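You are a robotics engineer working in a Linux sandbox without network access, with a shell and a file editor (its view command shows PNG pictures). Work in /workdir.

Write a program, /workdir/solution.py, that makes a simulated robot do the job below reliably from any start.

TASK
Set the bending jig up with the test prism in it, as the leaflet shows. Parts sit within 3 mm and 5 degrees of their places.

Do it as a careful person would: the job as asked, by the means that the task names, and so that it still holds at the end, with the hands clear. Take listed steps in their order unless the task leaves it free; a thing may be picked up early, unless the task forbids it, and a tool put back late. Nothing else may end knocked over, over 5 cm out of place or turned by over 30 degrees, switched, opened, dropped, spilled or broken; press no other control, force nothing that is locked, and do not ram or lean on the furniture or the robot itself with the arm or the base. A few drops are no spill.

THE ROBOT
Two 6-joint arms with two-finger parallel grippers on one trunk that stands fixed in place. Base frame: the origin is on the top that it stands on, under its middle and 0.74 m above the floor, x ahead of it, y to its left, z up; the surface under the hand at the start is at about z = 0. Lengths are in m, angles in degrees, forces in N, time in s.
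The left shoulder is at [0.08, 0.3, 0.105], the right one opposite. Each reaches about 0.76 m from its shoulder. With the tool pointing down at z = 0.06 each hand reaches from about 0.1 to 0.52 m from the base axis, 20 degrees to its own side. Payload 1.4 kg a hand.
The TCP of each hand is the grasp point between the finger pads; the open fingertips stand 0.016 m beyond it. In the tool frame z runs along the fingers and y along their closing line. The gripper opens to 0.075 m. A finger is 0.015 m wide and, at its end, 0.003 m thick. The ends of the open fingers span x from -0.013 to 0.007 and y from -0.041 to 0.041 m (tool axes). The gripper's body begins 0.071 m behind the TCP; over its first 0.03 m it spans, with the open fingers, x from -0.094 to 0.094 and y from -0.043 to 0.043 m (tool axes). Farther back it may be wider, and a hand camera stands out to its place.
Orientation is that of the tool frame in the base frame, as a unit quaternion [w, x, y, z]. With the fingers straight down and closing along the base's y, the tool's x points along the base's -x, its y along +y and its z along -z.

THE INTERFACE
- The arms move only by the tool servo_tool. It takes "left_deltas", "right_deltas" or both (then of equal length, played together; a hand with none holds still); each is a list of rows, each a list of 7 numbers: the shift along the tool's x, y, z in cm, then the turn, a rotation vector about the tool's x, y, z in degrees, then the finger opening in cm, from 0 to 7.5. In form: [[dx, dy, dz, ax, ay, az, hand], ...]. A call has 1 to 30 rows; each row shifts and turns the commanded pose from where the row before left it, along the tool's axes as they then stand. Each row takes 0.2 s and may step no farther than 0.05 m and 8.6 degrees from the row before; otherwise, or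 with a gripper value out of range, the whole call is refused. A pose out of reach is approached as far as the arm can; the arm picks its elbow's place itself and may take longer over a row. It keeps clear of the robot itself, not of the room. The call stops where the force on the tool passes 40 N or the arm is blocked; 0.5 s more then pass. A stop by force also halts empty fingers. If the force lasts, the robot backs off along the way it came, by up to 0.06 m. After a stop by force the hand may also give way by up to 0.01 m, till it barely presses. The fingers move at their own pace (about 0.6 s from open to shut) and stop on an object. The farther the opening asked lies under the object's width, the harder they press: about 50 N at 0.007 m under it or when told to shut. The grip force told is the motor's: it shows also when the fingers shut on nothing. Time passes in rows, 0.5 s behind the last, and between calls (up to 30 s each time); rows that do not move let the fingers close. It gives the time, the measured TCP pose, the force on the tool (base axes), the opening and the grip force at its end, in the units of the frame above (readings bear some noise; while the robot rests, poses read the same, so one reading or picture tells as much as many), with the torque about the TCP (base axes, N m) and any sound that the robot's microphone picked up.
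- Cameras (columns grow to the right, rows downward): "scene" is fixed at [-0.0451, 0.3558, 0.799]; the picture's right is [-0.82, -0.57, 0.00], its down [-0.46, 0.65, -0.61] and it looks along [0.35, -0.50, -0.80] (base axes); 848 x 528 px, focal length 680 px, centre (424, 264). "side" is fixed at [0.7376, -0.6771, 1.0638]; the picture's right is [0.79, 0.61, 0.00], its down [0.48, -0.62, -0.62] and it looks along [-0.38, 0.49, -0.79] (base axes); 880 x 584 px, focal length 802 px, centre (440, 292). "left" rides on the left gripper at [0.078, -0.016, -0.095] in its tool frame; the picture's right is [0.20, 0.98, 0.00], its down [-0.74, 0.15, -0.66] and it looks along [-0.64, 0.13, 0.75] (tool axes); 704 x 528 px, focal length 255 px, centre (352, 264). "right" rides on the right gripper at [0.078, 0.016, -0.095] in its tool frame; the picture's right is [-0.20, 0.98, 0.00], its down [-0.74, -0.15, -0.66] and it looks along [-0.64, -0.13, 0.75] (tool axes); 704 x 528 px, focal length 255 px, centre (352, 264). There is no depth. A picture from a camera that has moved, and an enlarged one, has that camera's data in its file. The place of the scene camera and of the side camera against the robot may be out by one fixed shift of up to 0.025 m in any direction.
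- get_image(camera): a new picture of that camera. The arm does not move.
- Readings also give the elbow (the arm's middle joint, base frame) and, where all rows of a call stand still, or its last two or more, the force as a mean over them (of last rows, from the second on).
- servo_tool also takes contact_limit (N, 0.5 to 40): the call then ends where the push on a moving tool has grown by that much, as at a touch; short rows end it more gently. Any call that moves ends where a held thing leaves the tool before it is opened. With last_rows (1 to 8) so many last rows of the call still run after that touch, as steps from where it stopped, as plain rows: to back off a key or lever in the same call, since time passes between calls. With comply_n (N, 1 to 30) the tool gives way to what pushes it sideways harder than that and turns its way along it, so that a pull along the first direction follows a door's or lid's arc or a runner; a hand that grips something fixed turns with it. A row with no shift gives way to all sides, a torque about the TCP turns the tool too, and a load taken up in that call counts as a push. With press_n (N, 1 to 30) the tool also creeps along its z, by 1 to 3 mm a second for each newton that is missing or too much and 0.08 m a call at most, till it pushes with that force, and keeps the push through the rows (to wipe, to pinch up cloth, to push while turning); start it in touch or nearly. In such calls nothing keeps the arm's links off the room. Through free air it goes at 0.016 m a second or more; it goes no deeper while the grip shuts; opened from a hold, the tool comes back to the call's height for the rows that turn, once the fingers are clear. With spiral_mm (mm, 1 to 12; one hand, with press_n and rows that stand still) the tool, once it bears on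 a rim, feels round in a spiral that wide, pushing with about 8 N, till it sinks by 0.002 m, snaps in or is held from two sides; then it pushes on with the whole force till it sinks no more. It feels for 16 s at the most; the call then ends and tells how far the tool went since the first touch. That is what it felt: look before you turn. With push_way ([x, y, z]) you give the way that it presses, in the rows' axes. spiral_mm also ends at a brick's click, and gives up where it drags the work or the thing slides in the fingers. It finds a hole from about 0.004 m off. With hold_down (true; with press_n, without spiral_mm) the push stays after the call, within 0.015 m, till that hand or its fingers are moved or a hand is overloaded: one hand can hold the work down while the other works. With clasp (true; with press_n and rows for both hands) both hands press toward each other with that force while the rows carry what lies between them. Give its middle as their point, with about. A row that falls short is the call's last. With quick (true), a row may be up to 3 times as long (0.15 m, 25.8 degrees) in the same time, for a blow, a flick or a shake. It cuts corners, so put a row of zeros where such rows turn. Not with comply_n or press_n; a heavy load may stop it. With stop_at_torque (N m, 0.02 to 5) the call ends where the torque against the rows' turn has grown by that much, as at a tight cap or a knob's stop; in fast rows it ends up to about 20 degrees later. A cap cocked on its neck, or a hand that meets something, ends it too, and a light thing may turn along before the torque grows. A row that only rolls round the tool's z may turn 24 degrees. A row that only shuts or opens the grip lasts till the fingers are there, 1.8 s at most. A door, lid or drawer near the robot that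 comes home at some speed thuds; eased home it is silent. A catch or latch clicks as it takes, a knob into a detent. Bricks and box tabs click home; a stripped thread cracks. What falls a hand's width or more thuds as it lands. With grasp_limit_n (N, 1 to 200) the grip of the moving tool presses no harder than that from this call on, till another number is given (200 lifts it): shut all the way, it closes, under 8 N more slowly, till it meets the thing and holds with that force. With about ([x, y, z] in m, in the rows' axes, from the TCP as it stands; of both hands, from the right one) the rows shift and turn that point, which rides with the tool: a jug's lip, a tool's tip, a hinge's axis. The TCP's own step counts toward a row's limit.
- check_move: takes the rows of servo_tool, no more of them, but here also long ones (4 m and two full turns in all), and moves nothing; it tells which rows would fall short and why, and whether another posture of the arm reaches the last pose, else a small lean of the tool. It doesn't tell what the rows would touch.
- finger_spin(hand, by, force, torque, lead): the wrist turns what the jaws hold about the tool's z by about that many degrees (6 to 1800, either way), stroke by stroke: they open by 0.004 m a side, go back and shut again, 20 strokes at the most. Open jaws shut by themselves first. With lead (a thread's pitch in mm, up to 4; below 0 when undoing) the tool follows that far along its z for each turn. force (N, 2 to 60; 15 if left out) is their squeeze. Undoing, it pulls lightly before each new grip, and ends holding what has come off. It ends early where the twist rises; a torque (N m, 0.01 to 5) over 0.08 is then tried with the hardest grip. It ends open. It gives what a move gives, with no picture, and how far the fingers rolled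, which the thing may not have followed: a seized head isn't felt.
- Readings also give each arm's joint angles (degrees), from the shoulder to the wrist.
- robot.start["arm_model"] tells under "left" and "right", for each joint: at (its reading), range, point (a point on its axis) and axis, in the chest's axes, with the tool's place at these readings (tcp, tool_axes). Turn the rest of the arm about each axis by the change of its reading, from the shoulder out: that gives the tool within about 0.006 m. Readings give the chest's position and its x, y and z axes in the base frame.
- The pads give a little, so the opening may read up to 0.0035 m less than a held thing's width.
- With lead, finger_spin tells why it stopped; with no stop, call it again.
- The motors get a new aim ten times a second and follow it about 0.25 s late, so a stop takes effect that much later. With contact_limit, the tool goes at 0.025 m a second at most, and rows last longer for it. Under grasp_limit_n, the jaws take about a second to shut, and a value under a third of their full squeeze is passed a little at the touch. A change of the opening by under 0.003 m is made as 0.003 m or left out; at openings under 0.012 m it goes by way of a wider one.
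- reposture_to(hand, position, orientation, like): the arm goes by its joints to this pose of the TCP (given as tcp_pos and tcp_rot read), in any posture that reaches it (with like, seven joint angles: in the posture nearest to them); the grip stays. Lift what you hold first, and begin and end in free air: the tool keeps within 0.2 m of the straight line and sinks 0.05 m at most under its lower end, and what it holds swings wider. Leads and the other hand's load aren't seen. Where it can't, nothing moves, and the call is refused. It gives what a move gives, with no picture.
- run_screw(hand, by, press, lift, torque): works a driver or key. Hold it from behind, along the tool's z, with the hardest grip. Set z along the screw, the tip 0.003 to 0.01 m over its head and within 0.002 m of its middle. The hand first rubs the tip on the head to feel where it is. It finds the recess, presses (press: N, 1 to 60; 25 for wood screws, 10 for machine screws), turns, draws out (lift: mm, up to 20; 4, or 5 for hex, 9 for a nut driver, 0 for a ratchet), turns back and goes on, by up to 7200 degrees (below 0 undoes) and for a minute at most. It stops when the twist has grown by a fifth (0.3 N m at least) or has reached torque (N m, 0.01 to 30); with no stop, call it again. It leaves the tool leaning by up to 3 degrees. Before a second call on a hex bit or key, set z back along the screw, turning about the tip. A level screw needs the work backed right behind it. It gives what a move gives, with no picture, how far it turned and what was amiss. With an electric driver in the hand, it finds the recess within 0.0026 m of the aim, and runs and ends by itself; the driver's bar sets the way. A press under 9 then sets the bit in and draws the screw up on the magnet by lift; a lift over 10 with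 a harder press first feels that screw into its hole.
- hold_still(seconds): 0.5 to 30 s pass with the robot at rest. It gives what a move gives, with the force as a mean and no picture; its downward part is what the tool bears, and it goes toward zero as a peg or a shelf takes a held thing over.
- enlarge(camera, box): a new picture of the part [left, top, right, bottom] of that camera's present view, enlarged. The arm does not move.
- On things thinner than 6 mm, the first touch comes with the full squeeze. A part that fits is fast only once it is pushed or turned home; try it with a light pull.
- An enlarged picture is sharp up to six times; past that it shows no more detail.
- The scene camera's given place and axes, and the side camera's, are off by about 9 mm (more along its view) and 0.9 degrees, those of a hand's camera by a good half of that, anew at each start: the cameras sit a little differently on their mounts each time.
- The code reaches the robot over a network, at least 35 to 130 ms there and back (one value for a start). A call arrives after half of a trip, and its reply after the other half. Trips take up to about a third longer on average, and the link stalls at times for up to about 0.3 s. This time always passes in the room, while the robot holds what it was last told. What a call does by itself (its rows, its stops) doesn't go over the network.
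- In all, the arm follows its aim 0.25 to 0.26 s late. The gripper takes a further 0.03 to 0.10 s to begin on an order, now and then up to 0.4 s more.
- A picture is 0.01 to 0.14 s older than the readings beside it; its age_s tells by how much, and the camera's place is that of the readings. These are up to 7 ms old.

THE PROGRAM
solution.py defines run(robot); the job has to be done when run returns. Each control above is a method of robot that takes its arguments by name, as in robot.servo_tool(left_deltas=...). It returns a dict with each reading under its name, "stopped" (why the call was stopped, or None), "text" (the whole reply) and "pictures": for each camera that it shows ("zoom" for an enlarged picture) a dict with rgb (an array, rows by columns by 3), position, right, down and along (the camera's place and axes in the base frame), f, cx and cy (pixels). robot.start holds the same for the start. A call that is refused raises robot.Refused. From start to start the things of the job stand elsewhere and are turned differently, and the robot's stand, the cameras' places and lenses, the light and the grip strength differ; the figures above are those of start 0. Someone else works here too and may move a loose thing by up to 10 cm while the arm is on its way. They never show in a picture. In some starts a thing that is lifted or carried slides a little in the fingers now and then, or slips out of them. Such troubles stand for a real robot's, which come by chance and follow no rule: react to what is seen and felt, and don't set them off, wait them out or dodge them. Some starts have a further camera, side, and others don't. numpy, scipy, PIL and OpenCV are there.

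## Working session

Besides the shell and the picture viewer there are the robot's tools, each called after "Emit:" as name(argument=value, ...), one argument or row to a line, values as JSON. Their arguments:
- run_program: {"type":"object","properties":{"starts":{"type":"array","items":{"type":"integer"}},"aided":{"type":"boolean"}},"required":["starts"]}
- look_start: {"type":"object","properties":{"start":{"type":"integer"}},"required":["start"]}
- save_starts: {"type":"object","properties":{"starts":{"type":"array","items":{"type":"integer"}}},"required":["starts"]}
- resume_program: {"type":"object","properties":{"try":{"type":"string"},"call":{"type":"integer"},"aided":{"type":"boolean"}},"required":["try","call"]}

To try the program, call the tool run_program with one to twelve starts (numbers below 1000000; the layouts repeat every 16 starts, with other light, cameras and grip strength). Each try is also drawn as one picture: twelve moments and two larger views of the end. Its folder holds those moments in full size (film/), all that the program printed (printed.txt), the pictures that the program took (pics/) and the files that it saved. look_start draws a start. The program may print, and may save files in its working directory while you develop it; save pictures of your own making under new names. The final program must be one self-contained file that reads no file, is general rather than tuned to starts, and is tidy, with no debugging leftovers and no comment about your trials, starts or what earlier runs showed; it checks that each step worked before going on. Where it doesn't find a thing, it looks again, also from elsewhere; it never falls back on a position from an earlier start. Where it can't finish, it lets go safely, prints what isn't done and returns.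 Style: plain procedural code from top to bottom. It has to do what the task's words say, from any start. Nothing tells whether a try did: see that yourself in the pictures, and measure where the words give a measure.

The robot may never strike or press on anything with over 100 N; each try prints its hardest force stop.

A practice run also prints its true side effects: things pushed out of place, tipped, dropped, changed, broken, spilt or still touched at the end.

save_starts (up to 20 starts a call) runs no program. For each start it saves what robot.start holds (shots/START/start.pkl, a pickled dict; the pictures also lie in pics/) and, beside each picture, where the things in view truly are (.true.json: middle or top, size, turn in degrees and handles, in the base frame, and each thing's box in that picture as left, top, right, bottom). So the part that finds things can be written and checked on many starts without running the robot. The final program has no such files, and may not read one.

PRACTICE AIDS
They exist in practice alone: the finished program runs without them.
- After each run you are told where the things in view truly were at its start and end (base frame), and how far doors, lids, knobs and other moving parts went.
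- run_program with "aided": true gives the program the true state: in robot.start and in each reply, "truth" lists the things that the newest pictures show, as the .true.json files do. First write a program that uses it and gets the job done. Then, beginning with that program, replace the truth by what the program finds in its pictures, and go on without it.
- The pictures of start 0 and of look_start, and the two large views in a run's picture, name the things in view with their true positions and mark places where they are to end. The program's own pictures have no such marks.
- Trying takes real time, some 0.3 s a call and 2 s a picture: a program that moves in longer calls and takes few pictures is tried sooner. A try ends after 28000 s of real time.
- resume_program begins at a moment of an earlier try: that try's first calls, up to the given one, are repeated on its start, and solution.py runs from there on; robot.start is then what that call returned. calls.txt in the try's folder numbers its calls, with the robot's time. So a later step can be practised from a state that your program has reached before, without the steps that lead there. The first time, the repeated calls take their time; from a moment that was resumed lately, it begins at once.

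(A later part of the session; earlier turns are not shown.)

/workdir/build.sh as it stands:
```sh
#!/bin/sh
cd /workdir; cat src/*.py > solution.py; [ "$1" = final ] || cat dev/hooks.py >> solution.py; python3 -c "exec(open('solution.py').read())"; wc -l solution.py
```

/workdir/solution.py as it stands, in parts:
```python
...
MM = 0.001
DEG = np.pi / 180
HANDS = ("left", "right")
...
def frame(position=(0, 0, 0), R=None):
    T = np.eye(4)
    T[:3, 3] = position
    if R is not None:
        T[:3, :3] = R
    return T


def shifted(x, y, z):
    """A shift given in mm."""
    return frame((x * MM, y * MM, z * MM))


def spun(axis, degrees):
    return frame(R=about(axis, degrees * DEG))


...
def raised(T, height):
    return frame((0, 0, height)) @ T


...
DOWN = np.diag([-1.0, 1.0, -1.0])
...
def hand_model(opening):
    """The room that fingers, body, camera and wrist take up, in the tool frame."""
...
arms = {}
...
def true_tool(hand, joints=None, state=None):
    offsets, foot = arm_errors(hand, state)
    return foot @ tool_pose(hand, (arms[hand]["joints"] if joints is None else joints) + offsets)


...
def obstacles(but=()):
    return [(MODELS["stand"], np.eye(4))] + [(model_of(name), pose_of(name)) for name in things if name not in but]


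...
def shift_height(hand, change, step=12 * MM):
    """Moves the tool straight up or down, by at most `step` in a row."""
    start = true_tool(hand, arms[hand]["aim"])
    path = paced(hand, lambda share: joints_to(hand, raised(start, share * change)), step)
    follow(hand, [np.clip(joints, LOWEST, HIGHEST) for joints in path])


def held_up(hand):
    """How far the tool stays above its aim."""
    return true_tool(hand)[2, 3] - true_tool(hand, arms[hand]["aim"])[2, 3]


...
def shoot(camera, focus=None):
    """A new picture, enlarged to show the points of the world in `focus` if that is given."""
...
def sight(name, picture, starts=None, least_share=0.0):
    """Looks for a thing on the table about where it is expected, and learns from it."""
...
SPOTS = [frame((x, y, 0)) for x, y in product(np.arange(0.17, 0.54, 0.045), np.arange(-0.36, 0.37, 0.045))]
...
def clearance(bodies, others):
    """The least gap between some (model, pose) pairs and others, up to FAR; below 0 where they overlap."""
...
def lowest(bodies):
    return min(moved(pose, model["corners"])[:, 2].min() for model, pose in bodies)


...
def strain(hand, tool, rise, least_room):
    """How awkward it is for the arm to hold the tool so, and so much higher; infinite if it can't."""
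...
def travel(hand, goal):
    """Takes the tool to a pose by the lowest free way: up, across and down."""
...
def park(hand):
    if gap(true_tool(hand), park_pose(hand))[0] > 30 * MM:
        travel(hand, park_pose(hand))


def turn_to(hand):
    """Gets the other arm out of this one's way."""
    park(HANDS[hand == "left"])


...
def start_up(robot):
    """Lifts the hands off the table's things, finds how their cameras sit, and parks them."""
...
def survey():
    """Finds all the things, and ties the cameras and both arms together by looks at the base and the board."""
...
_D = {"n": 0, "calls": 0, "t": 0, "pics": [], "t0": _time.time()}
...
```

```bash
cd /workdir; cat src/8_job.py; cat dev/hooks.py dev/drop.py dev/g.sh dev/ed.py dev/show.py
```

```text
# ---------------------------------------------------------------- finding the things

ON_BOARD = {"roller 1": shifted(20, 0, 21) @ spun(0, 90), "roller 2": shifted(75, 0, 21) @ spun(0, 90),
            "column 1": shifted(-60, 35, 63), "column 2": shifted(-60, -35, 63)}
SEATS = {"roller": [shifted(x, 0, 35) @ spun(0, 90) for x in (50, -50)], "prism": [shifted(0, 0, 60)],
         "column": [shifted(0, y, 73) for y in (58, -58)],
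         "crosshead": [shifted(0, 0, 80) @ spun(2, 90)], "pad": [shifted(0, 0, 31)]}
VIEW_POINTS = [np.array([x, y, 0]) for y, x in product((0.13, 0.4, -0.13, -0.4), (0.24, 0.46))]
VIEW_REACH = (0.2, 0.2)
LEDGES = {"board": (8, 19), "base": (18, 32, 48)}
BIG_THINGS, LOOSE_PARTS = ("leaflet", "base", "board"), ("crosshead", "prism", "pad")
seats = {}


def fixed_cameras():
    return [camera for camera in FIXED_CAMERAS if camera in rig["robot"].start["pictures"]]


def lookouts(near):
    """Pictures from one place after the other, each with the part of the table to search in it."""
    for hand in HANDS:
        if np.linalg.norm(true_tool(hand)[:2, 3] - near[:2]) < 0.1:
            yield shoot(hand), near, NEARBY
    yield view(near), near, NEARBY
    for hand in HANDS:
        park(hand)
    for camera in fixed_cameras():
        yield shoot(camera), TABLE_MIDDLE, TABLE_REACH
    for hand, roll in product(HANDS, (-50, 50)):
        yield view(near, [hand], roll), near, NEARBY
    for point in sorted(VIEW_POINTS, key=lambda point: np.linalg.norm(point - near)):
        yield view(point), point, VIEW_REACH


def places_on(on, name, picture, near):
    """Where a picture may show a part on a support: in its holder or seat, or lying on or against it."""
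    places = [local for support, local in homes(name)
              if support == on and np.linalg.norm((pose_of(on) @ local)[:2, 3] - near[:2]) < 0.06]
    for height in LEDGES.get(on, ()):
        entries = candidates(name, picture, turned_rests(name, 2), pose_of(on)[:3, 3] + height * MM * UP, NEARBY)
        places += [inverse(pose_of(on)) @ camera_pose(picture) @ entry["seen"] for entry in entries[:2] if entry["merit"] > 0.2]
    return places


def seek_on_supports(name, picture, near):
    """Searches a hand's picture for a part on the board or on the jig."""
    best = FOUND, None
    supports = [on for on in ("board", "base") if sight(on, picture, least_share=0.1)]
    for on in supports + ["crosshead"] * (name == "pad" and "base" in supports):
        for local in places_on(on, name, picture, near):
            things[name] = {"on": on, "local": local}
            result = refit(name, picture, (4, 4, 5), (7, 7, 7), 16, 1)
            body = [(model_of(name), pose_of(on) @ result["local"])]
            merit = merit_of(name, picture, result, screens_for(picture, [name]))
            if merit > best[0] and lowest(body) > -4 * MM and clearance(body, obstacles([name])) < 5 * MM:
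                best = merit, {"on": on, "local": result["local"]}
            del things[name]
    if best[1]:
        things[name] = best[1]
    return name in things


def find(name):
    """Finds a thing whose place is not known, looking from one place after the other."""
    places = [TABLE_MIDDLE] + [place for place in last_places.get(name, []) if not is_ruled_out(name, place)]
    near = pose_of(name)[:3, 3] if name in things else places[-1]
    for picture, centre, reach in lookouts(near):
        if picture and (name in ORDER and picture["camera"] in HANDS and seek_on_supports(name, picture, near)
                        or seek(name, picture, turned_rests(name, 4), centre, reach)):
            return
    last_places[name] = [near]
    raise Mishap(f"the {name} can't be found")


def notice(picture, centre, reach):
    """Takes in a picture: the big things once more, and in a part of the table those not yet found."""
    for name in (BIG_THINGS + LOOSE_PARTS) * bool(picture):
        if name not in things:
            seek(name, picture, turned_rests(name), *(BACK_OF_TABLE if name == "leaflet" else (centre, reach)))
        elif name in BIG_THINGS:
            sight(name, picture, least_share=0.3)


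def start_up(robot):
    """Lifts the hands off the table's things, finds how their cameras sit, and parks them."""
    rig["robot"] = robot
    spreads = np.concatenate(list(DOUBTS.values()))
    belief.update(mean=0 * spreads, doubt=np.diag(spreads ** 2))
    things.clear()
    arms.update({hand: {"opening": WIDE_OPEN, "mount": MOUNTS[hand]} for hand in HANDS})
    take_readings(robot.start)
    for hand in HANDS:
        forget_command(hand)
        swing_through(hand, [lifted(hand, true_tool(hand), rise * MM) for rise in (25, 70)])
        calibrated = calibrate_camera(hand)
        if calibrated:
            notice(shoot(hand), true_tool(hand)[:3, 3], VIEW_REACH)
        park(hand)
        if not calibrated and not calibrate_camera(hand):
            raise Mishap(f"the {hand} camera does not show the fingers")


def survey():
    """Finds all the things, and ties the cameras and both arms together by looks at the base and the board."""
    for camera in fixed_cameras():
        notice(shoot(camera), TABLE_MIDDLE, TABLE_REACH)
    for point in VIEW_POINTS:
        if any(name not in things for name in ("base", "board") + LOOSE_PARTS):
            notice(view(point), point, VIEW_REACH)
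    for name, hands, roll in [*product(["base"], (["left"], ["right"]), (-35, 35)), ("board", HANDS, 0)]:
        if name not in things:
            find(name)
        picture = view(pose_of(name)[:3, 3], hands, roll)
        if picture and not sight_or_seek(name, picture):
            find(name)
        elif picture and "leaflet" in things:
            sight("leaflet", picture, least_share=0.3)
        elif picture:
            seek("leaflet", picture, turned_rests("leaflet"), *BACK_OF_TABLE)
    things.update({name: {"on": "board", "local": local} for name, local in ON_BOARD.items()})


def allot_seats():
    """Gives each part its seat; the first of two twins gets the one farther from the arm beside the board."""
    foot = moved(inverse(pose_of("base")), ROOT["left" if pose_of("board")[1, 3] > 0 else "right"])
    for name in ORDER:
        choice = sorted(SEATS[kind(name)], key=lambda seat: -np.linalg.norm(seat[:3, 3] - foot))
        seats[name] = choice[name.endswith("2")]


# ---------------------------------------------------------------- taking and setting down

def support_of(name):
    return "crosshead" if name == "pad" else "base"


def is_seated(name):
    axis, local, seat = PARTS[kind(name)]["axis"], things[name]["local"], seats[name]
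    return (things[name]["on"] == support_of(name) and "seen" in things[name] and gap(seat, local)[0] < 2.7 * MM
            and abs(seat[:3, axis] @ local[:3, axis]) > np.cos(4.5 * DEG))


def homes(name):
    """A part's seat, its holder, and its twin's seat while that is empty, as (support, pose on it) pairs."""
    twins = [other for other in ORDER if other != name and kind(other) == kind(name) and not is_fitted(other)]
    return ([(support_of(name), seats[name])] + [("board", ON_BOARD[name]) for _ in range(name in ON_BOARD)]
            + [("base", seats[twin]) for twin in twins])


def stations(name):
    """A part's seat, then its other homes from which a hand can bring it there; as (support, pose in the world)."""
    (on, seat), *others = [(on, pose_of(on) @ local) for on, local in homes(name)]
    yield on, seat
    yield from ((on, pose) for on, pose in others if best_hold(name, all_holds(name), pose, seat))


def sight_support(hand, on, picture):
    """Makes sure of where the base, the board or the fitted crosshead is."""
    if things[on]["on"] != "table":
        sight(things[on]["on"], picture)
        if not measure(on, picture):
            raise Mishap(f"the {on} can't be made out")
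    elif not sight(on, picture):
        if not sight_or_seek(on, shoot(hand)):
            find(on)
        raise Mishap(f"the {on} was not seen where it had been")


def look_at(hand, name):
    """Measures a part that lies before the hand."""
    on = things[name]["on"]
    corners = moved(pose_of(name), model_of(name)["corners"])
    picture = shoot(hand, np.vstack([corners, box_around(corners.mean(0), 40 * MM if on == "table" else 55 * MM)]))
    if on == "table":
        seen = sight(name, picture)
    else:
        sight_support(hand, on, picture)
        seen = measure(name, picture)
    if not seen:
        lose(name)
        raise Mishap(f"the {name} is not where it should be")


def in_fingers(hand):
    return abs(arms[hand]["width"] - arms[hand]["grip"] + 1) < 4


def check_hold(hand, name):
    if not in_fingers(hand):
        raise Mishap(f"the {name} is not in the fingers")


def take(name):
    """Grips a part, if possible so that the hand can bring it to one of its stations, and lifts it clear."""
    plan = plan_take(name, (pose for _, pose in stations(name)))
    if not plan:
        lose(name)
        raise Mishap(f"no hand can take the {name} where it seems to lie")
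    hand, planned = plan["hand"], plan["take"] @ plan["grasp"]
    grasp, rise = inverse(pose_of(name)) @ planned, height_to_clear(name, pose_of(name), planned)
    slack = min(PARTS[kind(name)]["slack"], (plan["opening"] - plan["width"]) / 2.8) * MM
    tips = MM * np.array([[0, side * max(15, plan["width"] / 2), 12] for side in (1, -1)])

    def tool_by_sight():
        look_at(hand, name)
        distance, angle = gap(pose_of(name) @ grasp, planned)
        if distance > 20 * MM or angle > 10 * DEG:
            raise Mishap(f"the {name} lies elsewhere than thought")
        return pose_of(name) @ grasp

    turn_to(hand)
    arms[hand].update(opening=plan["opening"], grip=plan["width"])
    travel(hand, true_tool(hand, lifted(hand, planned, rise + 10 * MM)))
    tool = tool_by_sight()
    if is_seated(name):
        return
    for leeway in (1, 1.15, 1.3):
        line_up(hand, raised(tool, rise), tips, 0.55 * slack)
        shift_height(hand, tool[2, 3] - true_tool(hand)[2, 3] + 0.4 * slack)
        tool = tool_by_sight()
        for _ in range(3):
            if 0.5 * slack < true_tool(hand)[2, 3] - tool[2, 3] and held_up(hand) < 9 * MM:
                shift_height(hand, tool[2, 3] - true_tool(hand)[2, 3])
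        if np.abs(moved(inverse(tool) @ true_tool(hand), tips) - tips).max() < leeway * slack:
            break
        shift_height(hand, rise)
    else:
        raise Mishap(f"the fingers don't get to the {name}")
    offset = (inverse(true_tool(hand)) @ tool)[:3, 3] * [1, 0, 1]
    set_fingers(hand, 0)
    things[name] = {"on": hand, "local": frame(offset) @ inverse(plan["grasp"]), "tries": 0}
    check_hold(hand, name)
    last_places[name] = []
    shift_height(hand, height_to_free(name), 8 * MM)
    learn_sag(hand)
    look_at_held(hand, name)


def look_at_held(hand, name, on=None, around=np.zeros((0, 3))):
    """Measures a held part, and in the same picture the support that lies under it, if one is named."""
    check_hold(hand, name)
    corners = moved(pose_of(name), model_of(name)["corners"])
    picture = shoot(hand, np.vstack([corners, corners - SLIDE * UP, around]))
    if on:
        sight_support(hand, on, picture)
    if not (measure_held(name, picture) or measure_held(name, shoot(hand))):
        raise Mishap(f"the {name} can't be made out in the fingers")


def look_at_seat(hand, name, on, seat):
    """The pose of a held part on the support of its seat."""
    look_at_held(hand, name, on, box_around(moved(pose_of(on), seat[:3, 3] * [1, 1, 0] + 35 * MM * UP), 45 * MM))
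    return inverse(pose_of(on)) @ pose_of(name)


def lower(hand, name, level, press):
    """Lowers a held part in short steps till it is at this height, or holds the tool so far above its aim."""
    for _ in range(16):
        left = pose_of(name)[2, 3] - level
        if left < 1.2 * MM or held_up(hand) > press:
            return
        shift_height(hand, -min(left + 1.5 * MM, press + 2.5 * MM - held_up(hand)), 5 * MM)


def let_go(hand, name):
    set_fingers(hand, release_opening(arms[hand]["grip"]))
    shift_height(hand, height_to_clear(name, pose_of(name), true_tool(hand)), 10 * MM)
    learn_sag(hand)
    look_at(hand, name)


def set_in(hand, name, on, seat):
    """Brings a held part over a seat, lines it up by sight, lowers it till it sits, and lets go."""
    part, planned = PARTS[kind(name)], things[name]["local"]
    corners = model_of(name)["corners"]
    corners = corners[moved(seat, corners)[:, 2] < moved(seat, corners)[:, 2].min() + 12 * MM]

    def tool_at(height):
        return raised(pose_of(on) @ seat @ inverse(things[name]["local"]), height)

    travel(hand, tool_at(height_to_free(name)))
    for look in range(6):
        miss = moved(look_at_seat(hand, name, on, seat), corners) - moved(seat, corners)
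        distance, angle = gap(inverse(things[name]["local"]), inverse(planned))
        if distance > 6 * MM or angle > 6 * DEG:
            raise Mishap(f"the {name} has slid in the fingers")
        if look and np.linalg.norm(miss[:, :2], axis=1).max() < (1.1 + 0.1 * look) * MM:
            break
        line_up(hand, tool_at((part["entry"] + 5) * MM), moved(things[name]["local"], corners), 0.9 * MM)
    else:
        raise Mishap(f"the {name} can't be lined up with its seat")
    for press, enough in ((part["press"], 2.5), (1.8 * part["press"], part["guided"])):
        lower(hand, name, (pose_of(on) @ seat)[2, 3], press * MM)
        height = (look_at_seat(hand, name, on, seat)[2, 3] - seat[2, 3]) / MM
        if height < enough:
            things[name] = {"on": on, "local": seat}
            let_go(hand, name)
            return
        if held_up(hand) > part["press"] * MM and height > part["entry"] - 2.5:
            break
    raise Mishap(f"the {name} does not go home")


def lay_aside(hand, name):
    spot = plan_lay_aside(hand, name, [pose for _, pose in stations(name)])
    travel(hand, raised(spot @ inverse(things[name]["local"]), height_to_free(name)))
    look_at_held(hand, name)
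    lower(hand, name, spot[2, 3] - 6 * MM, 7 * MM)
    put_on_table(name, spot, PLACE_DOUBT / 8)
    let_go(hand, name)


def set_down(hand, name):
    """Lowers a part that is held in an unknown way till it rests, right where it is, and lets go."""
    if arms[hand]["width"] > 3:
        for _ in range(3):
            lower(hand, name, 0, 4 * MM)
    lose(name)
    set_fingers(hand, release_opening(max(arms[hand]["grip"], round(arms[hand]["width"]))))


def get_clear(name):
    """After a mishap: notes a part that has left its hold, and lifts the hands out of the work."""
    for hand in HANDS:
        if name in held_by(hand) and not in_fingers(hand):
            set_down(hand, name)
        others = obstacles(held_by(hand))
        for height in np.arange(0, 80, 10) * MM:
            bodies = hand_bodies(hand, raised(true_tool(hand, arms[hand]["aim"]), height))
            if clearance(bodies, others) > 10 * MM and lowest(bodies) > 25 * MM:
                break
        if height:
            shift_height(hand, height, 8 * MM)


# ---------------------------------------------------------------- the job

def put(name):
    """Puts a held part in the first station that the hand can reach, or else on the table.

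    After three tries at its seat it is put elsewhere, to be taken anew.
    """
    hand, tries = things[name]["on"], things[name]["tries"]
    things[name]["tries"] += 1
    for on, pose in islice(stations(name), tries // 3, None):
        plan = plan_put(hand, name, pose)
        if plan:
            set_in(hand, name, on, inverse(pose_of(on)) @ plan["put"])
            return
    lay_aside(hand, name)


def advance(name):
    """Takes the step that the part's state calls for."""
    if name not in things:
        find(name)
    elif is_seated(name):
        things[name]["fitted"] = True
    elif things[name]["on"] in HANDS:
        put(name)
    else:
        take(name)


def persist(name, step, done, patience):
    """Repeats a step of the work on a part till it is done or keeps failing alike; tells whether it is done."""
    mishaps = []
    for _ in range(patience):
        if done(name) or len(mishaps) > 4 and len(set(mishaps[-5:])) == 1:
            break
        try:
            if mishaps:
                get_clear(name)
            step(name)
            mishaps = []
        except Mishap as mishap:
            print(f"Trying again, as {mishap}.")
            mishaps.append(str(mishap))
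    return done(name)


def is_down(name):
    return name not in things or things[name]["on"] not in HANDS


def give_up(name):
    """Puts a held part away, or failing that sets it down right where it is."""
    if not persist(name, put, is_down, 6):
        set_down(things[name]["on"], name)
        get_clear(name)


def go_away(hand):
    try:
        park(hand)
    except Mishap as mishap:
        print(f"The {hand} hand is not parked, as {mishap}.")


def run(robot):
    try:
        start_up(robot)
        survey()
        allot_seats()
        for name in ORDER:
            if not persist(name, advance, is_fitted, 24):
                give_up(name)
                break
    except Mishap as mishap:
        print(f"Stopping, as {mishap}.")
    for hand in HANDS:
        go_away(hand)
    missing = [name for name in ORDER if not is_fitted(name)]
    print("Not fitted: " + ", ".join(missing) + "." if missing else "The jig is set up.")


# ======== development hooks
import time as _time, pickle as _pickle, traceback as _tb
np.set_printoptions(precision=2, suppress=True, linewidth=200)
_D = {"n": 0, "calls": 0, "t": 0, "pics": [], "t0": _time.time()}
_LOG = open("log.txt", "w") if __name__ != "__main__" else None
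def _log(*a): print(f"[{_D['calls']} {_D['t']:.0f}s]", *a, flush=True, file=_LOG)
def _wrap(name, after=None, before=None):
    f = globals()[name]
    def g(*a, **k):
        if before: before(*a, **k)
        r = f(*a, **k)
        if after: after(r, *a, **k)
        return r
    globals()[name] = g
class _Robot:
    def __init__(s, r): s.r = r; s.start = r.start; s.Refused = r.Refused
    def __getattr__(s, n):
        def f(**k):
            _D["calls"] += 1
            r = getattr(s.r, n)(**k); _D["t"] = r.get("t", _D["t"]); _D["reply"] = r
            if r.get("truth"): _D["truth"] = r["truth"]
            if r.get("stopped"): _log("STOPPED", r["stopped"])
            for l in r["text"].splitlines():
                if "sound" in l.lower() or "heard" in l.lower() or "short" in l.lower(): _log("TEXT", l[:200])
            return r
        return f
def _pic(p, *a, **k):
    _D["n"] += 1; p["n"] = _D["n"]; p["marks"] = []; _D["pics"].append(p)
    p["state"] = dict(call=_D["calls"], things={n: dict(t) for n, t in things.items()}, belief={k: v.copy() for k, v in belief.items()}, arms={h: dict(a) for h, a in arms.items()}, truth=_D.get("truth"))
    for q in _D["pics"][:-6]:
        if q["camera"] in HANDS:
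            for key in (0.8, 1.3, 2.2, "colours"): q.pop(key, None)
_wrap("shoot", _pic)
def _kind(model): return next((k for k, m in MODELS.items() if m["points"] is model["points"]), "fingers")
def _bf(r, picture, model, expected, doubt, screens, starts, *a):
    c = twist(expected, r["pose"], model["middle"])
    _log(f"  fit #{picture.get('n')} {picture['camera']} f{picture['f']:.0f} {_kind(model)} s={r['score']:.2f} sh={r['share']:.2f} chi={c @ np.linalg.solve(doubt, c):.0f}", (c[:3] / MM).round(1), (c[3:] / DEG).round(1))
    if "marks" in picture: picture["marks"].append((_kind(model), r["score"], pixels(picture, moved(r["pose"], visible_edges(picture, model, r["pose"], screens)[0]))))
_wrap("best_fit", _bf)
_wrap("candidates", lambda r, name, picture, *a: _log(f"  cand #{picture.get('n')} {picture['camera']} {name}", [(round(float(e["merit"]), 2), (e["pose"][:3, 3] / MM).round().astype(int).tolist()) for e in r[:3]]))
def _bh(r, name, holds, take=None, put=None, margins=None):
    import sys
    if "plan_take" in (sys._getframe(2).f_code.co_name, sys._getframe(3).f_code.co_name) or sys._getframe(3).f_code.co_name == "put":
        _log("PLAN", name, r and (r["hand"], round(float(r["cost"]), 2), *[(joints_to(r["hand"], r[k] @ r["grasp"]) / DEG).round().astype(int).tolist() for k in ("take", "put") if k in r], (inverse(r["grasp"])[:3, 3] / MM).round().tolist(), r["opening"]))
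_wrap("best_hold", _bh)
_wrap("plan_lay_aside", lambda r, hand, name, *a: _log("ASIDE", name, (r[:3, 3] / MM).round()))
def _gl(tag):
    def f(r, hand, *a):
        T = true_tool(hand); goal = true_tool(hand, arms[hand]["aim"]); rep = _D["reply"]
        _log(f"  {tag} {hand[0]} z={goal[2,3]/MM:.0f} err", ((T[:3, 3] - goal[:3, 3]) / MM).round(1), f"{gap(T, goal)[1]/DEG:.1f}", "F", np.round(rep[hand + "_contact_force"]), f"w={arms[hand]['width']:.1f}", "sag", (arms[hand]["sag"] / DEG).round(1))
    return f
_wrap("shift_height", _gl("shift"))
_wrap("swing_through", _gl("swing"))
_wrap("lose", lambda r, name: _log("LOST", name, (last_places[name][-1] / MM).round()))
def _found(r, name):
    T = pose_of(name); _log("FOUND", name, things[name]["on"], (T[:3, 3] / MM).round(), "z", T[:3, 2].round(2), "#", _D["n"])
_wrap("find", _found)
_wrap("survey", lambda r: _log("SURVEY", {n: (pose_of(n)[:2, 3] / MM).round().astype(int).tolist() for n in things if things[n]["on"] == "table"}))
def _la(r, hand, name):
    if things[name]["on"] == support_of(name):
        L = things[name]["local"]; S = min(SEATS[kind(name)], key=lambda S: gap(S, L)[0]); k = PARTS[kind(name)]["axis"]
        if name == "pad": _log("CHECK xh", ((things["crosshead"]["local"] @ L)[:3, 3] / MM - [0, 0, 111]).round(1), (things["crosshead"]["local"][:3, 3] / MM - [0, 0, 80]).round(1))
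        _log("CHECK", name, ((L[:3, 3] - S[:3, 3]) / MM).round(1), f"{np.arccos(min(1, abs(L[:3, k] @ S[:3, k]))) / DEG:.1f}")
_wrap("look_at", _la)
_wrap("set_fingers", lambda r, hand, o: _log("  fingers", hand, o, arms[hand]["width"], _D["reply"][hand + "_finger_force"]))
def _seat(r, hand, name, on, seat):
    D = r @ inverse(seat); _log("  SEAT", name, ((r[:3, 3] - seat[:3, 3]) / MM).round(1), (turn_vector(D[:3, :3]) / DEG).round(1))
_wrap("look_at_seat", _seat)
_Mishap_init = Mishap.__init__
Mishap.__init__ = lambda s, m: (_log("MISHAP", m), Exception.__init__(s, m))[1]
_run = run
def run(robot):
    try:
        _run(_Robot(robot))
    except Exception:
        print(_tb.format_exc())
    _log("END real", round(_time.time() - _D["t0"]), "cpu", round(_time.process_time()))
    out = []
    for p in _D["pics"]:
        q = {k: v for k, v in p.items() if k in ("f", "cx", "cy", "camera", "given", "joints", "n", "marks", "state")}
        q["rgb"] = cv2.imencode(".jpg", p["rgb"], [cv2.IMWRITE_JPEG_QUALITY, 97, cv2.IMWRITE_JPEG_SAMPLING_FACTOR, cv2.IMWRITE_JPEG_SAMPLING_FACTOR_444])[1]; out.append(q)
    _pickle.dump((out, None), open("data.pkl", "wb"))


# ======== injected drops
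_rng = np.random.default_rng(int(_time.time() * 1000) % 100000)
_todo = {"roller 1": 1, "roller 2": 1, "column 1": 1, "column 2": 1, "prism": 1, "crosshead": 1, "pad": 1}
_take = take
_NAMES = {"roller": "support roller", "column": "guide column", "prism": "test prism", "crosshead": "crosshead", "pad": "pressure pad"}
def take(name):
    _take(name)
    hand = things[name]["on"]
    if hand in HANDS and _todo.get(name):
        _todo[name] -= 1
        a = _rng.uniform(0, 6.28); r = _rng.uniform(3, 12) * MM
        swing_through(hand, [lifted(hand, frame((r * np.cos(a), r * np.sin(a), 0)) @ true_tool(hand), _rng.uniform(3, 20) * MM)])
        _log("INJECT", name, (pose_of(name)[:3, 3] / MM).round())
        set_fingers(hand, min(75, arms[hand]["grip"] + 5)); set_fingers(hand, 0)
        for c in [hand] + fixed_cameras():
            r = rig["robot"].get_image(camera=c)
            hit = [t for t in r.get("truth") or [] if t["name"] == _NAMES[kind(name)]]
            if len(hit) >= 1 + (kind(name) in RODS): break
        _log("TRUE", [((np.array(t["centre"]) / MM).round().astype(int).tolist(), t["yaw"], t["tilt"]) for t in hit])
        raise Mishap("injected drop")
#!/bin/sh
# dev/g.sh RUN [from-call to-call] : events only, or everything within calls
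f=$(ls -d /workdir/runs/$1* | sort|head -1)/log.txt
if [ -z "$2" ]; then grep -E "STOP|INJ|TRUE|SURVEY|MISH|TEXT|LOST|FOUND|ASIDE|CHECK|Trace|Error|END|jig is" $f | cut -c1-150
else awk -v a=$2 -v b=$3 '{n=substr($1,2)+0} n>=a && n<=b' $f | sed 's/ sag .*//' | cut -c1-${W:-150}; fi
def sub(f,a,b,n=1):
    f='/workdir/src/'+f if not f.startswith('/') else f
    s=open(f).read(); assert s.count(a)>=1,(f,a); assert n==0 or s.count(a)==n,(f,a,s.count(a)); open(f,'w').write(s.replace(a,b))
def between(f,a,b,new):
    f='/workdir/src/'+f
    s=open(f).read(); i=s.index(a); j=s.index(b,i+1) if b else len(s); open(f,'w').write(s[:i]+new+s[j:])
import sys
exec(open('/workdir/dev/util.py').read())
P,_=load(sys.argv[1]); ims=[]
sc=float(os.environ.get('S',0.6))
for n in sys.argv[2:]:
    p=[p for p in P if p['n']==int(n)][0]; im=p['rgb'].copy(); last={}
    for k,s,pts in p['marks']: last[k]=(s,pts)
    for (k,(s,pts)),col in zip(last.items(),[(255,0,0),(0,255,0),(255,255,0),(0,255,255)]*3):
        if not os.environ.get('RAW'):
            for a in pts: cv2.circle(im,(int((a[0]-.5)*16),int((a[1]-.5)*16)),14,col,-1,cv2.LINE_AA,4)
    cv2.putText(im,f"{n} "+' '.join(f'{k} {s:.2f}' for k,(s,_) in last.items()),(5,25),0,.8,(255,0,255),2); ims.append(im)
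mont(ims,'/tmp/a.png',min(len(ims),3 if sc<.8 else 2),sc)
```

```bash
cd /workdir; ls runs | tail -30; cat dev/util.py; d=$(ls -d runs/016*2* | head -1); echo $d; ls $d $d/film; dev/g.sh 016*_2 | tail -30
```

```text
008_start13
008_start7
009_start0
009_start3
009_start4
009_start8
010_start0
011_start21
011_start22
011_start25
011_start26
012_start27
012_start28
012_start30
012_start31
012_start33
012_start34
013_start1
013_start10
013_start2
013_start5
014_start1
014_start2
014_start4
014_start5
015_start2
016_start10
016_start13
016_start2
016_start8
import pickle,cv2,numpy as np,glob,os
for _f in sorted(glob.glob('/workdir/src/*.py')): exec(compile(open(_f).read(),_f,'exec'))
np.set_printoptions(precision=2,suppress=True,linewidth=170)
def load(run):
    d=sorted(glob.glob(f'/workdir/runs/{run}*'))[0]
    P,L=pickle.load(open(d+'/data.pkl','rb'))
    for p in P: p['rgb']=cv2.imdecode(p['rgb'],1)
    return P,L
def mont(ims,out='/tmp/a.png',cols=2,scale=1.0):
    ims=[cv2.resize(i,None,fx=scale,fy=scale,interpolation=cv2.INTER_AREA if scale<1 else cv2.INTER_CUBIC) for i in ims]
    W=max(i.shape[1] for i in ims);H=max(i.shape[0] for i in ims)
    m=np.zeros((H*((len(ims)+cols-1)//cols),W*cols,3),np.uint8)
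    for k,i in enumerate(ims):
        if i.ndim==2: i=np.dstack([i]*3)
        m[(k//cols)*H:(k//cols)*H+i.shape[0],(k%cols)*W:(k%cols)*W+i.shape[1]]=i
    cv2.imwrite(out,m[...,::-1])
def draw(p,m,T,screens=(),im=None,col=(255,0,0)):
    im=p['rgb'].copy() if im is None else im
    for a in pixels(p,moved(T,visible_edges(p,m,T,screens)[0])): cv2.circle(im,(int((a[0]-.5)*16),int((a[1]-.5)*16)),10,col,-1,cv2.LINE_AA,4)
    return im
def rpose(r,h):
    q=r[h+'_tcp_rot']
    return frame(r[h+'_tcp_pos'],Rotation.from_quat([q[1],q[2],q[3],q[0]]).as_matrix())
def cpose(p):
    u,_,v=np.linalg.svd(np.stack([p['right'],p['down'],p['along']],1))
    return frame(p['position'],u@v)
def jread(r,h):
    a=np.array(r[h+'_joint angles'])[[0,1,3,4,5,6]]; a[4]-=90
    return a*DEG*([-1,1,1,1,-1,-1] if h=='left' else 1)
import json
KIND={'bending jig base':'base','jig parts board':'board','test prism':'prism','crosshead':'crosshead','pressure pad':'pad','leaflet':'leaflet','support roller':'roller','guide column':'column'}
def true_pose(t):
    k=KIND[t['name']]; c=t['centre']
    if k=='roller': return frame(c)@spun(2,t['yaw'])@spun(0,90)
    return frame([c[0],c[1],c[2] if k in('prism','column') else t['foot_top_z'][0]])@spun(2,t['yaw']+(90 if k=='crosshead' else 0))
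def truths(s):
    T={}
    for f in sorted(glob.glob(f'/workdir/shots/{s}/pics/*.true.json')):
        for t in json.load(open(f))['things']: T[KIND[t['name']]]=true_pose(t)
    return T
def shot(s): return pickle.load(open(f'/workdir/shots/{s}/start.pkl','rb'))
def restore(p):
    st=p['state']; things.clear(); things.update({n:dict(t) for n,t in st['things'].items()}); belief.update({k:v.copy() for k,v in st['belief'].items()}); arms.update({h:dict(a) for h,a in st['arms'].items()})
    if p['camera'] in HANDS: p['fingers']=finger_model(round(arms[p['camera']]['width']))
    else: p['arms']=[b for h in HANDS for b in((links_model(h),np.eye(4)),(hand_model(75),true_tool(h)))]
    return p
def pic(P,n): return restore([p for p in P if p['n']==n][0])
runs/016_start2
runs/016_start2:
calls.txt
data.pkl
film
film.png
log.txt
pics
printed.txt
solution.py

runs/016_start2/film:
00_0s.png
01_32s.png
02_72s.png
03_99s.png
04_136s.png
05_189s.png
06_241s.png
07_336s.png
08_470s.png
09_580s.png
10_795s.png
11_844s.pngls: cannot access '/workdir/runs/016*_2*': No such file or directory
grep: /log.txt: No such file or directory
```

```bash
cd /workdir; dev/g.sh 016_start2 | tail -32; grep -n "PLAN" runs/016_start2/log.txt | tail -8; cat runs/016_start2/printed.txt | tail -30
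```

```text
[153 305s] CHECK prism [ 0.5 -0.  -0.6] 0.1
[166 340s] INJECT column 1 [ 522. -243.  109.]
[169 342s] TRUE [([457, -238, 63], -92.0, 2), ([451, -277, 15], 110.0, 90)]
[169 342s] MISHAP injected drop
[169 342s] LOST column 1 [ 522. -243.  109.]
[175 350s] FOUND column 1 board [ 456. -277.   14.] z [-0.96 -0.26  0.04] # 58
[194 401s] ASIDE column 1 [ 260. -135.    7.]
[227 496s] CHECK column 1 [-0.1 -0.1  0.3] 0.2
[240 528s] INJECT column 2 [ 457. -249.  101.]
[243 531s] TRUE [([452, -250, 87], -92.0, 1), ([366, 70, 73], 162.0, 0)]
[243 531s] MISHAP injected drop
[245 536s] MISHAP the column 2 has slid in the fingers
[259 560s] CHECK column 2 [ 0.2 -0.3  0.1] 0.1
[271 593s] INJECT crosshead [395. 213.  59.]
[272 595s] TEXT left hand out of reach, approached as far as the arm can: row 1 (row 1: the arm can't take that pose from this posture; short by 0.0 m
[274 596s] TRUE [([389, 209, 19], 108.0, 0)]
[274 596s] MISHAP injected drop
[274 596s] LOST crosshead [387. 216.  74.]
[277 598s] FOUND crosshead table [391. 208.   0.] z [0. 0. 1.] # 84
[305 663s] TEXT left hand out of reach, approached as far as the arm can: row 1 (row 1: the arm can't take that pose from this posture; short by 0.0 m
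[307 665s] CHECK crosshead [1.  0.8 0. ] 0.3
[321 692s] INJECT pad [527. 278.  42.]
[324 695s] TRUE [([451, 259, 11], -172.0, 180)]
[324 695s] MISHAP injected drop
[324 695s] LOST pad [527. 277.  53.]
[330 702s] FOUND pad table [449. 257.  22.] z [-0. -0. -1.] # 99
[348 733s] MISHAP the fingers don't get to the pad
[366 761s] MISHAP the fingers don't get to the pad
[383 785s] MISHAP the fingers don't get to the pad
[401 811s] MISHAP the fingers don't get to the pad
[418 835s] MISHAP the fingers don't get to the pad
[420 844s] END real 681 cpu 143
657:[348 733s] PLAN pad None
658:[348 733s] PLAN pad ('left', 2.36, [16, 41, 91, 60, 42, -76], [7.0, 0.0, 4.0], 58)
682:[366 761s] PLAN pad None
683:[366 761s] PLAN pad ('left', 2.32, [15, 48, 80, 71, 40, -67], [7.0, 0.0, 4.0], 58)
707:[384 787s] PLAN pad None
708:[384 787s] PLAN pad ('left', 2.32, [15, 47, 81, 70, 40, -67], [7.0, 0.0, 4.0], 58)
731:[401 811s] PLAN pad None
732:[401 811s] PLAN pad ('left', 2.32, [15, 47, 81, 70, 40, -67], [7.0, 0.0, 4.0], 58)
Trying again, as injected drop.
Trying again, as injected drop.
Trying again, as injected drop.
Trying again, as injected drop.
Trying again, as injected drop.
Trying again, as the column 2 has slid in the fingers.
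Trying again, as injected drop.
Trying again, as injected drop.
Trying again, as the fingers don't get to the pad.
Trying again, as the fingers don't get to the pad.
Trying again, as the fingers don't get to the pad.
Trying again, as the fingers don't get to the pad.
Trying again, as the fingers don't get to the pad.
Not fitted: pad.
```

View /workdir/runs/016_start2/film.png

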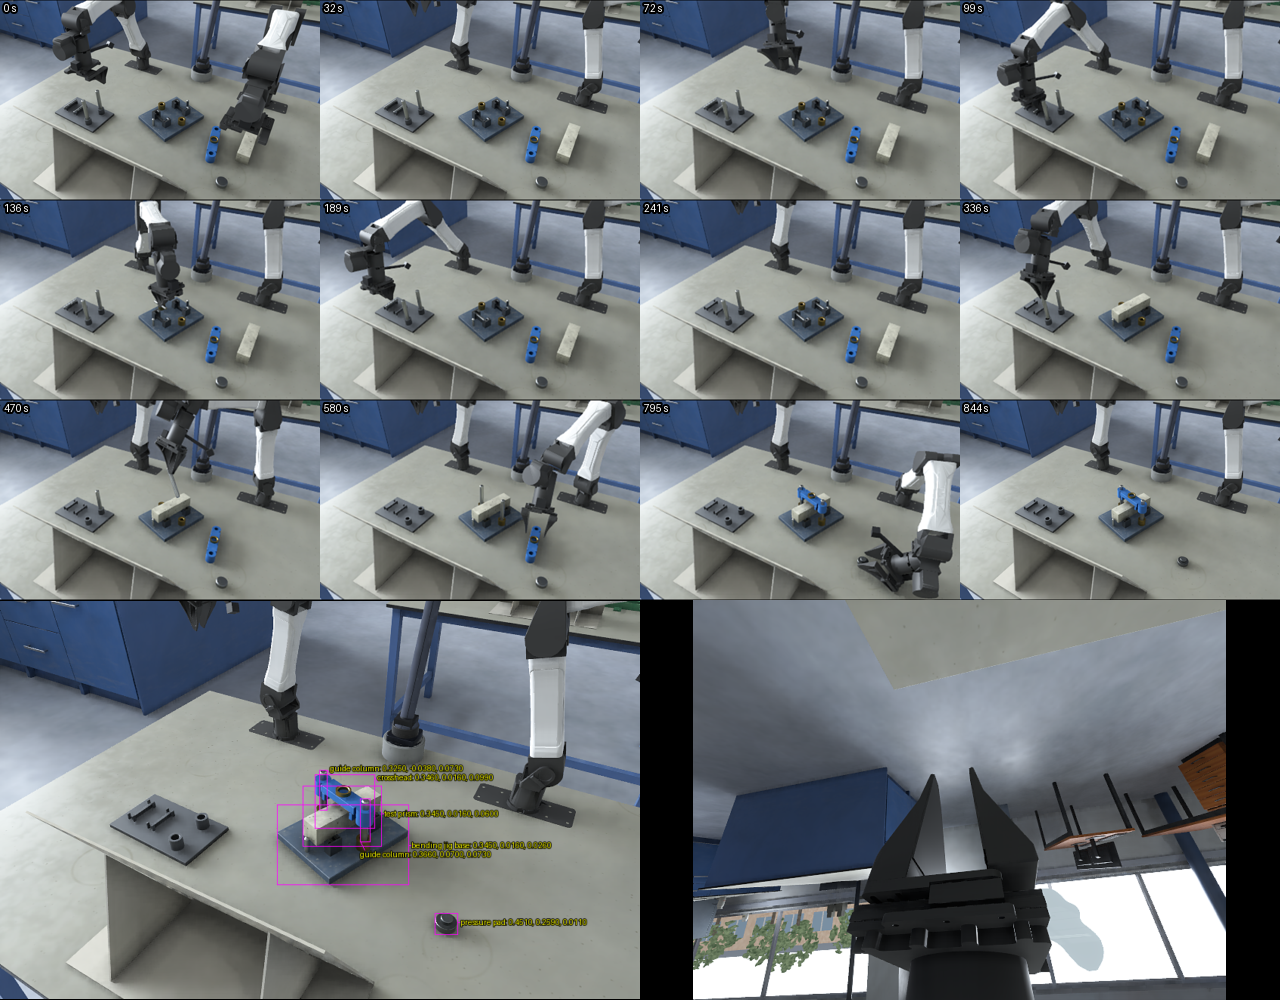

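```bash
cd /workdir; python3 -c "
from PIL import Image
im=Image.open('runs/016_start2/film/10_795s.png'); print(im.size)
w,h=im.size
im.crop((int(w*.6),int(h*.45),w,h)).resize((int(w*.4*3.5),int(h*.55*3.5)),Image.LANCZOS).save('/tmp/a.png')"; dev/g.sh 016_start2 366 384; ls runs/016_start10/film
```

```text
(640, 400)
[366 761s]   shift l z=40 err [-0.2  0.3 -4.1] 0.7 F [-0. -0. -2.] w=58.1
[366 761s] MISHAP the fingers don't get to the pad
[366 761s] PLAN pad None
[366 761s] PLAN pad ('left', 2.32, [15, 48, 80, 71, 40, -67], [7.0, 0.0, 4.0], 58)
[367 766s]   swing l z=56 err [-0.3  0.1  2. ] 0.4 F [ 0. -1.  2.] w=58.1
[368 766s]   fit #108 left f646 pad s=0.67 sh=1.00 chi=0 [-0.5 -0.1 -0.3] [ 0.  -0.1 -0.2]
[368 766s]   fit #108 left f646 pad s=0.68 sh=1.00 chi=0 [-0.5 -0.2 -0.9] [ 0.8  0.2 -0. ]
[369 769s]   swing l z=46 err [-1.  -0.5 -1.8] 0.1 F [ 1. -1.  2.] w=58.1
[370 770s]   shift l z=23 err [0.6 0.  4.8] 0.2 F [ 2. -0.  5.] w=58.1
[371 770s]   fit #109 left f529 pad s=0.71 sh=1.00 chi=1 [ 0.   0.7 -0.4] [0. 0. 0.]
[371 770s]   fit #109 left f529 pad s=0.71 sh=1.00 chi=0 [ 0.1  0.6 -0.8] [ 0.7  0.4 -0. ]
[372 771s]   shift l z=15 err [ 1.1  0.1 11.5] 0.2 F [2. 1. 9.] w=58.1
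[373 773s]   shift l z=41 err [ 0.9 -0.3 -5.3] 0.4 F [ 0. -0. -2.] w=58.1
[374 775s]   swing l z=46 err [ 0.6  0.1 -2.8] 0.2 F [2. 0. 1.] w=58.1
[375 776s]   shift l z=24 err [-0.5 -0.2  3.6] 0.2 F [-1. -0.  3.] w=58.1
[376 776s]   fit #110 left f529 pad s=0.71 sh=1.00 chi=1 [ 0.  -0.8 -0.3] [ 0.  -0.  -0.2]
[376 776s]   fit #110 left f529 pad s=0.71 sh=1.00 chi=0 [ 0.  -0.9 -0.8] [ 0.4 -0.2 -0. ]
[377 778s]   shift l z=16 err [-0.2 -0.1 10.6] 0.2 F [0. 0. 6.] w=58.1
[378 779s]   shift l z=42 err [ 0.8  0.  -4.4] 0.3 F [-2. -1. -3.] w=58.1
[379 781s]   swing l z=46 err [ 0.2 -0.9  1.4] 0.1 F [-1. -1.  2.] w=58.1
[380 783s]   shift l z=20 err [ 0.3 -0.8  7.1] 0.1 F [1. 0. 6.] w=58.1
[381 783s]   fit #111 left f524 pad s=0.71 sh=1.00 chi=0 [ 0.2  0.2 -0. ] [0. 0. 0.]
[381 783s]   fit #111 left f524 pad s=0.71 sh=1.00 chi=0 [ 0.3  0.2 -0.2] [ 0.6  0.5 -0. ]
[382 784s]   shift l z=13 err [ 0.5 -0.8 13.5] 0.1 F [1. 1. 8.] w=58.1
[383 785s]   shift l z=39 err [ 1.4 -0.7 -4.1] 0.1 F [ 3.  0. -3.] w=58.1
[383 785s] MISHAP the fingers don't get to the pad
[384 787s]   shift l z=49 err [ 1.4 -0.7 -4.5] 0.1 F [-1. -0. -3.] w=58.1
[384 787s] PLAN pad None
[384 787s] PLAN pad ('left', 2.32, [15, 47, 81, 70, 40, -67], [7.0, 0.0, 4.0], 58)
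00_0s.png
01_32s.png
02_64s.png
03_92s.png
04_123s.png
05_178s.png
06_235s.png
07_332s.png
08_415s.png
09_524s.png
10_727s.png
11_796s.png
```

View /tmp/a.png

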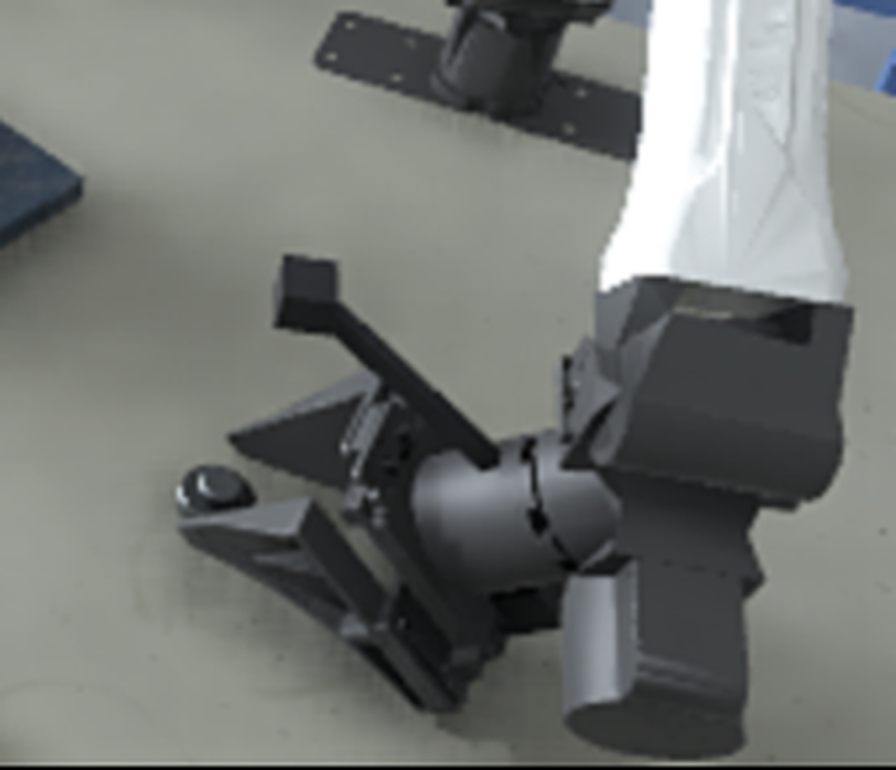

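```bash
cd /workdir; cat > dev/touch.py <<'EOF'


def _touch(robot):
    start_up(robot); survey()
    for hand in HANDS:
        turn_to(hand)
        arms[hand]["opening"] = 58
        for lean in (0, 25, 32, 38, 44, 50, -30, -38, -44, -50, -56):
            best = (np.inf, None)
            for spot in SPOTS:
                for yaw in range(0, 360, 30):
                    tool = spot @ shifted(0, 0, 20) @ spun(2, yaw) @ spun(1, lean) @ frame(R=DOWN)
                    c = strain(hand, tool, 0.06, 4 * DEG) + 3 * np.linalg.norm(spot[:2, 3] - true_tool(hand)[:2, 3])
                    if c < best[0] and clearance([(hand_model(58), tool)], obstacles()) > 25 * MM:
                        best = c, tool
            if best[1] is None: continue
            tool = best[1]
            tool = raised(tool, 30 * MM - lowest([(hand_model(58), tool)]))
            try:
                travel(hand, tool)
                if "base" in things: sight("base", shoot(hand), least_share=0.4)
                for _ in range(20):
                    shift_height(hand, -4 * MM, 4 * MM)
                    if held_up(hand) > 9 * MM: break
                T = true_tool(hand)
                print(hand, lean, "x.z", T[2, 0].round(2), "y.z", T[2, 1].round(2), "lean", (np.arccos(-T[2, 2]) / DEG).round(1), "tcp z", (T[2, 3] / MM).round(1), "model low", round(lowest([(hand_model(58), T)]) / MM, 1), np.round(_D["reply"][hand + "_contact_force"]))
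                shift_height(hand, 45 * MM)
            except Mishap as m:
                print(hand, lean, m)
        park(hand)
_run = _touch
EOF
./build.sh; cat dev/touch.py >> solution.py
```

```text
1871 solution.py
```

Emit:
run_program(
  starts=[0],
)

```text
start 0: the program ran to its end; ended at 580 s after 315 calls; force stops 0; side effects: none; picture: runs/017_start0/film.png
truly, at the start (base frame, m): bending jig base middle [0.227, -0.064, 0.026], turned 105.0 degrees; support roller middle [0.241, -0.365, 0.021], turned -124.0 degrees; guide column middle [0.257, -0.279, 0.063], turned -124.0 degrees; support roller middle [0.21, -0.41, 0.021], turned -124.0 degrees; guide column middle [0.315, -0.318, 0.063], turned -124.0 degrees; test prism middle [0.389, 0.035, 0.02], turned 74.0 degrees; crosshead middle [0.493, 0.097, 0.019], turned 174.0 degrees; pressure pad middle [0.205, 0.231, 0.011], turned 174.0 degrees; jig parts board middle [0.252, -0.348, 0.016], turned -124.0 degrees; leaflet middle [0.676, -0.071, 0.133], turned -91.0 degrees
truly, at the end (base frame, m): bending jig base middle [0.227, -0.064, 0.026], turned 105.0 degrees; support roller middle [0.241, -0.365, 0.021], turned -124.0 degrees; guide column middle [0.257, -0.279, 0.063], turned -124.0 degrees; support roller middle [0.21, -0.41, 0.021], turned -124.0 degrees; guide column middle [0.315, -0.318, 0.063], turned -124.0 degrees; test prism middle [0.389, 0.035, 0.02], turned 74.0 degrees; crosshead middle [0.493, 0.097, 0.019], turned 174.0 degrees; pressure pad middle [0.205, 0.231, 0.011], turned 174.0 degrees; jig parts board middle [0.252, -0.348, 0.016], turned -124.0 degrees
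left 0 x.z 0.0 y.z 0.0 lean 0.1 tcp z 17.5 model low 1.6 [ 0. -1. 16.]
left 25 x.z 0.43 y.z 0.0 lean 25.4 tcp z 20.0 model low 4.4 [ 0.  2. 17.]
left 32 x.z 0.55 y.z 0.0 lean 33.1 tcp z 19.7 model low 4.6 [-4.  6. 14.]
left 38 there is no free way for the left arm
left 44 there is no free way for the left arm
left 50 there is no free way for the left arm
left -30 x.z -0.5 y.z 0.0 lean 30.2 tcp z 18.0 model low 0.8 [-6.  2. 15.]
left -38 x.z -0.62 y.z -0.0 lean 38.3 tcp z 17.7 model low 0.9 [-4.  2. 15.]
left -44 x.z -0.7 y.z -0.01 lean 44.7 tcp z 17.1 model low 0.7 [-6. -1. 14.]
left -50 x.z -0.79 y.z -0.0 lean 52.3 tcp z 15.8 model low -15.1 [-7.  3. 16.]
left -56 x.z -0.83 y.z -0.01 lean 55.7 tcp z 21.5 model low -16.7 [-2. -7. 24.]
right 0 x.z -0.03 y.z -0.03 lean 2.3 tcp z 16.1 model low -0.9 [ 5. -1.  8.]
right 25 x.z 0.43 y.z -0.0 lean 25.4 tcp z 15.1 model low -0.6 [-2. -0.  7.]
right 32 x.z 0.54 y.z -0.01 lean 32.4 tcp z 14.7 model low -0.6 [-2. -1.  7.]
right 38 x.z 0.62 y.z -0.01 lean 38.0 tcp z 15.5 model low 0.7 [-5.  3.  8.]
right 44 x.z 0.7 y.z 0.0 lean 44.1 tcp z 26.7 model low 12.2 [-1. -1.  7.]
right 50 x.z 0.77 y.z -0.01 lean 49.9 tcp z 36.6 model low 10.0 [-5.  1.  9.]
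right -30 x.z -0.52 y.z -0.03 lean 31.7 tcp z 17.5 model low -0.6 [ 1. -2.  9.]
right -38 x.z -0.62 y.z -0.0 lean 38.6 tcp z 15.6 model low -1.3 [-1. -1. 11.]
right -44 x.z -0.7 y.z -0.0 lean 44.1 tcp z 15.3 model low -1.0 [-1. -2.  8.]
right -50 x.z -0.78 y.z -0.0 lean 50.9 tcp z 14.6 model low -13.7 [-3. -1.  7.]
right -56 x.z -0.83 y.z 0.0 lean 56.0 tcp z 23.5 model low -14.7 [-1.  0. 10.]
```

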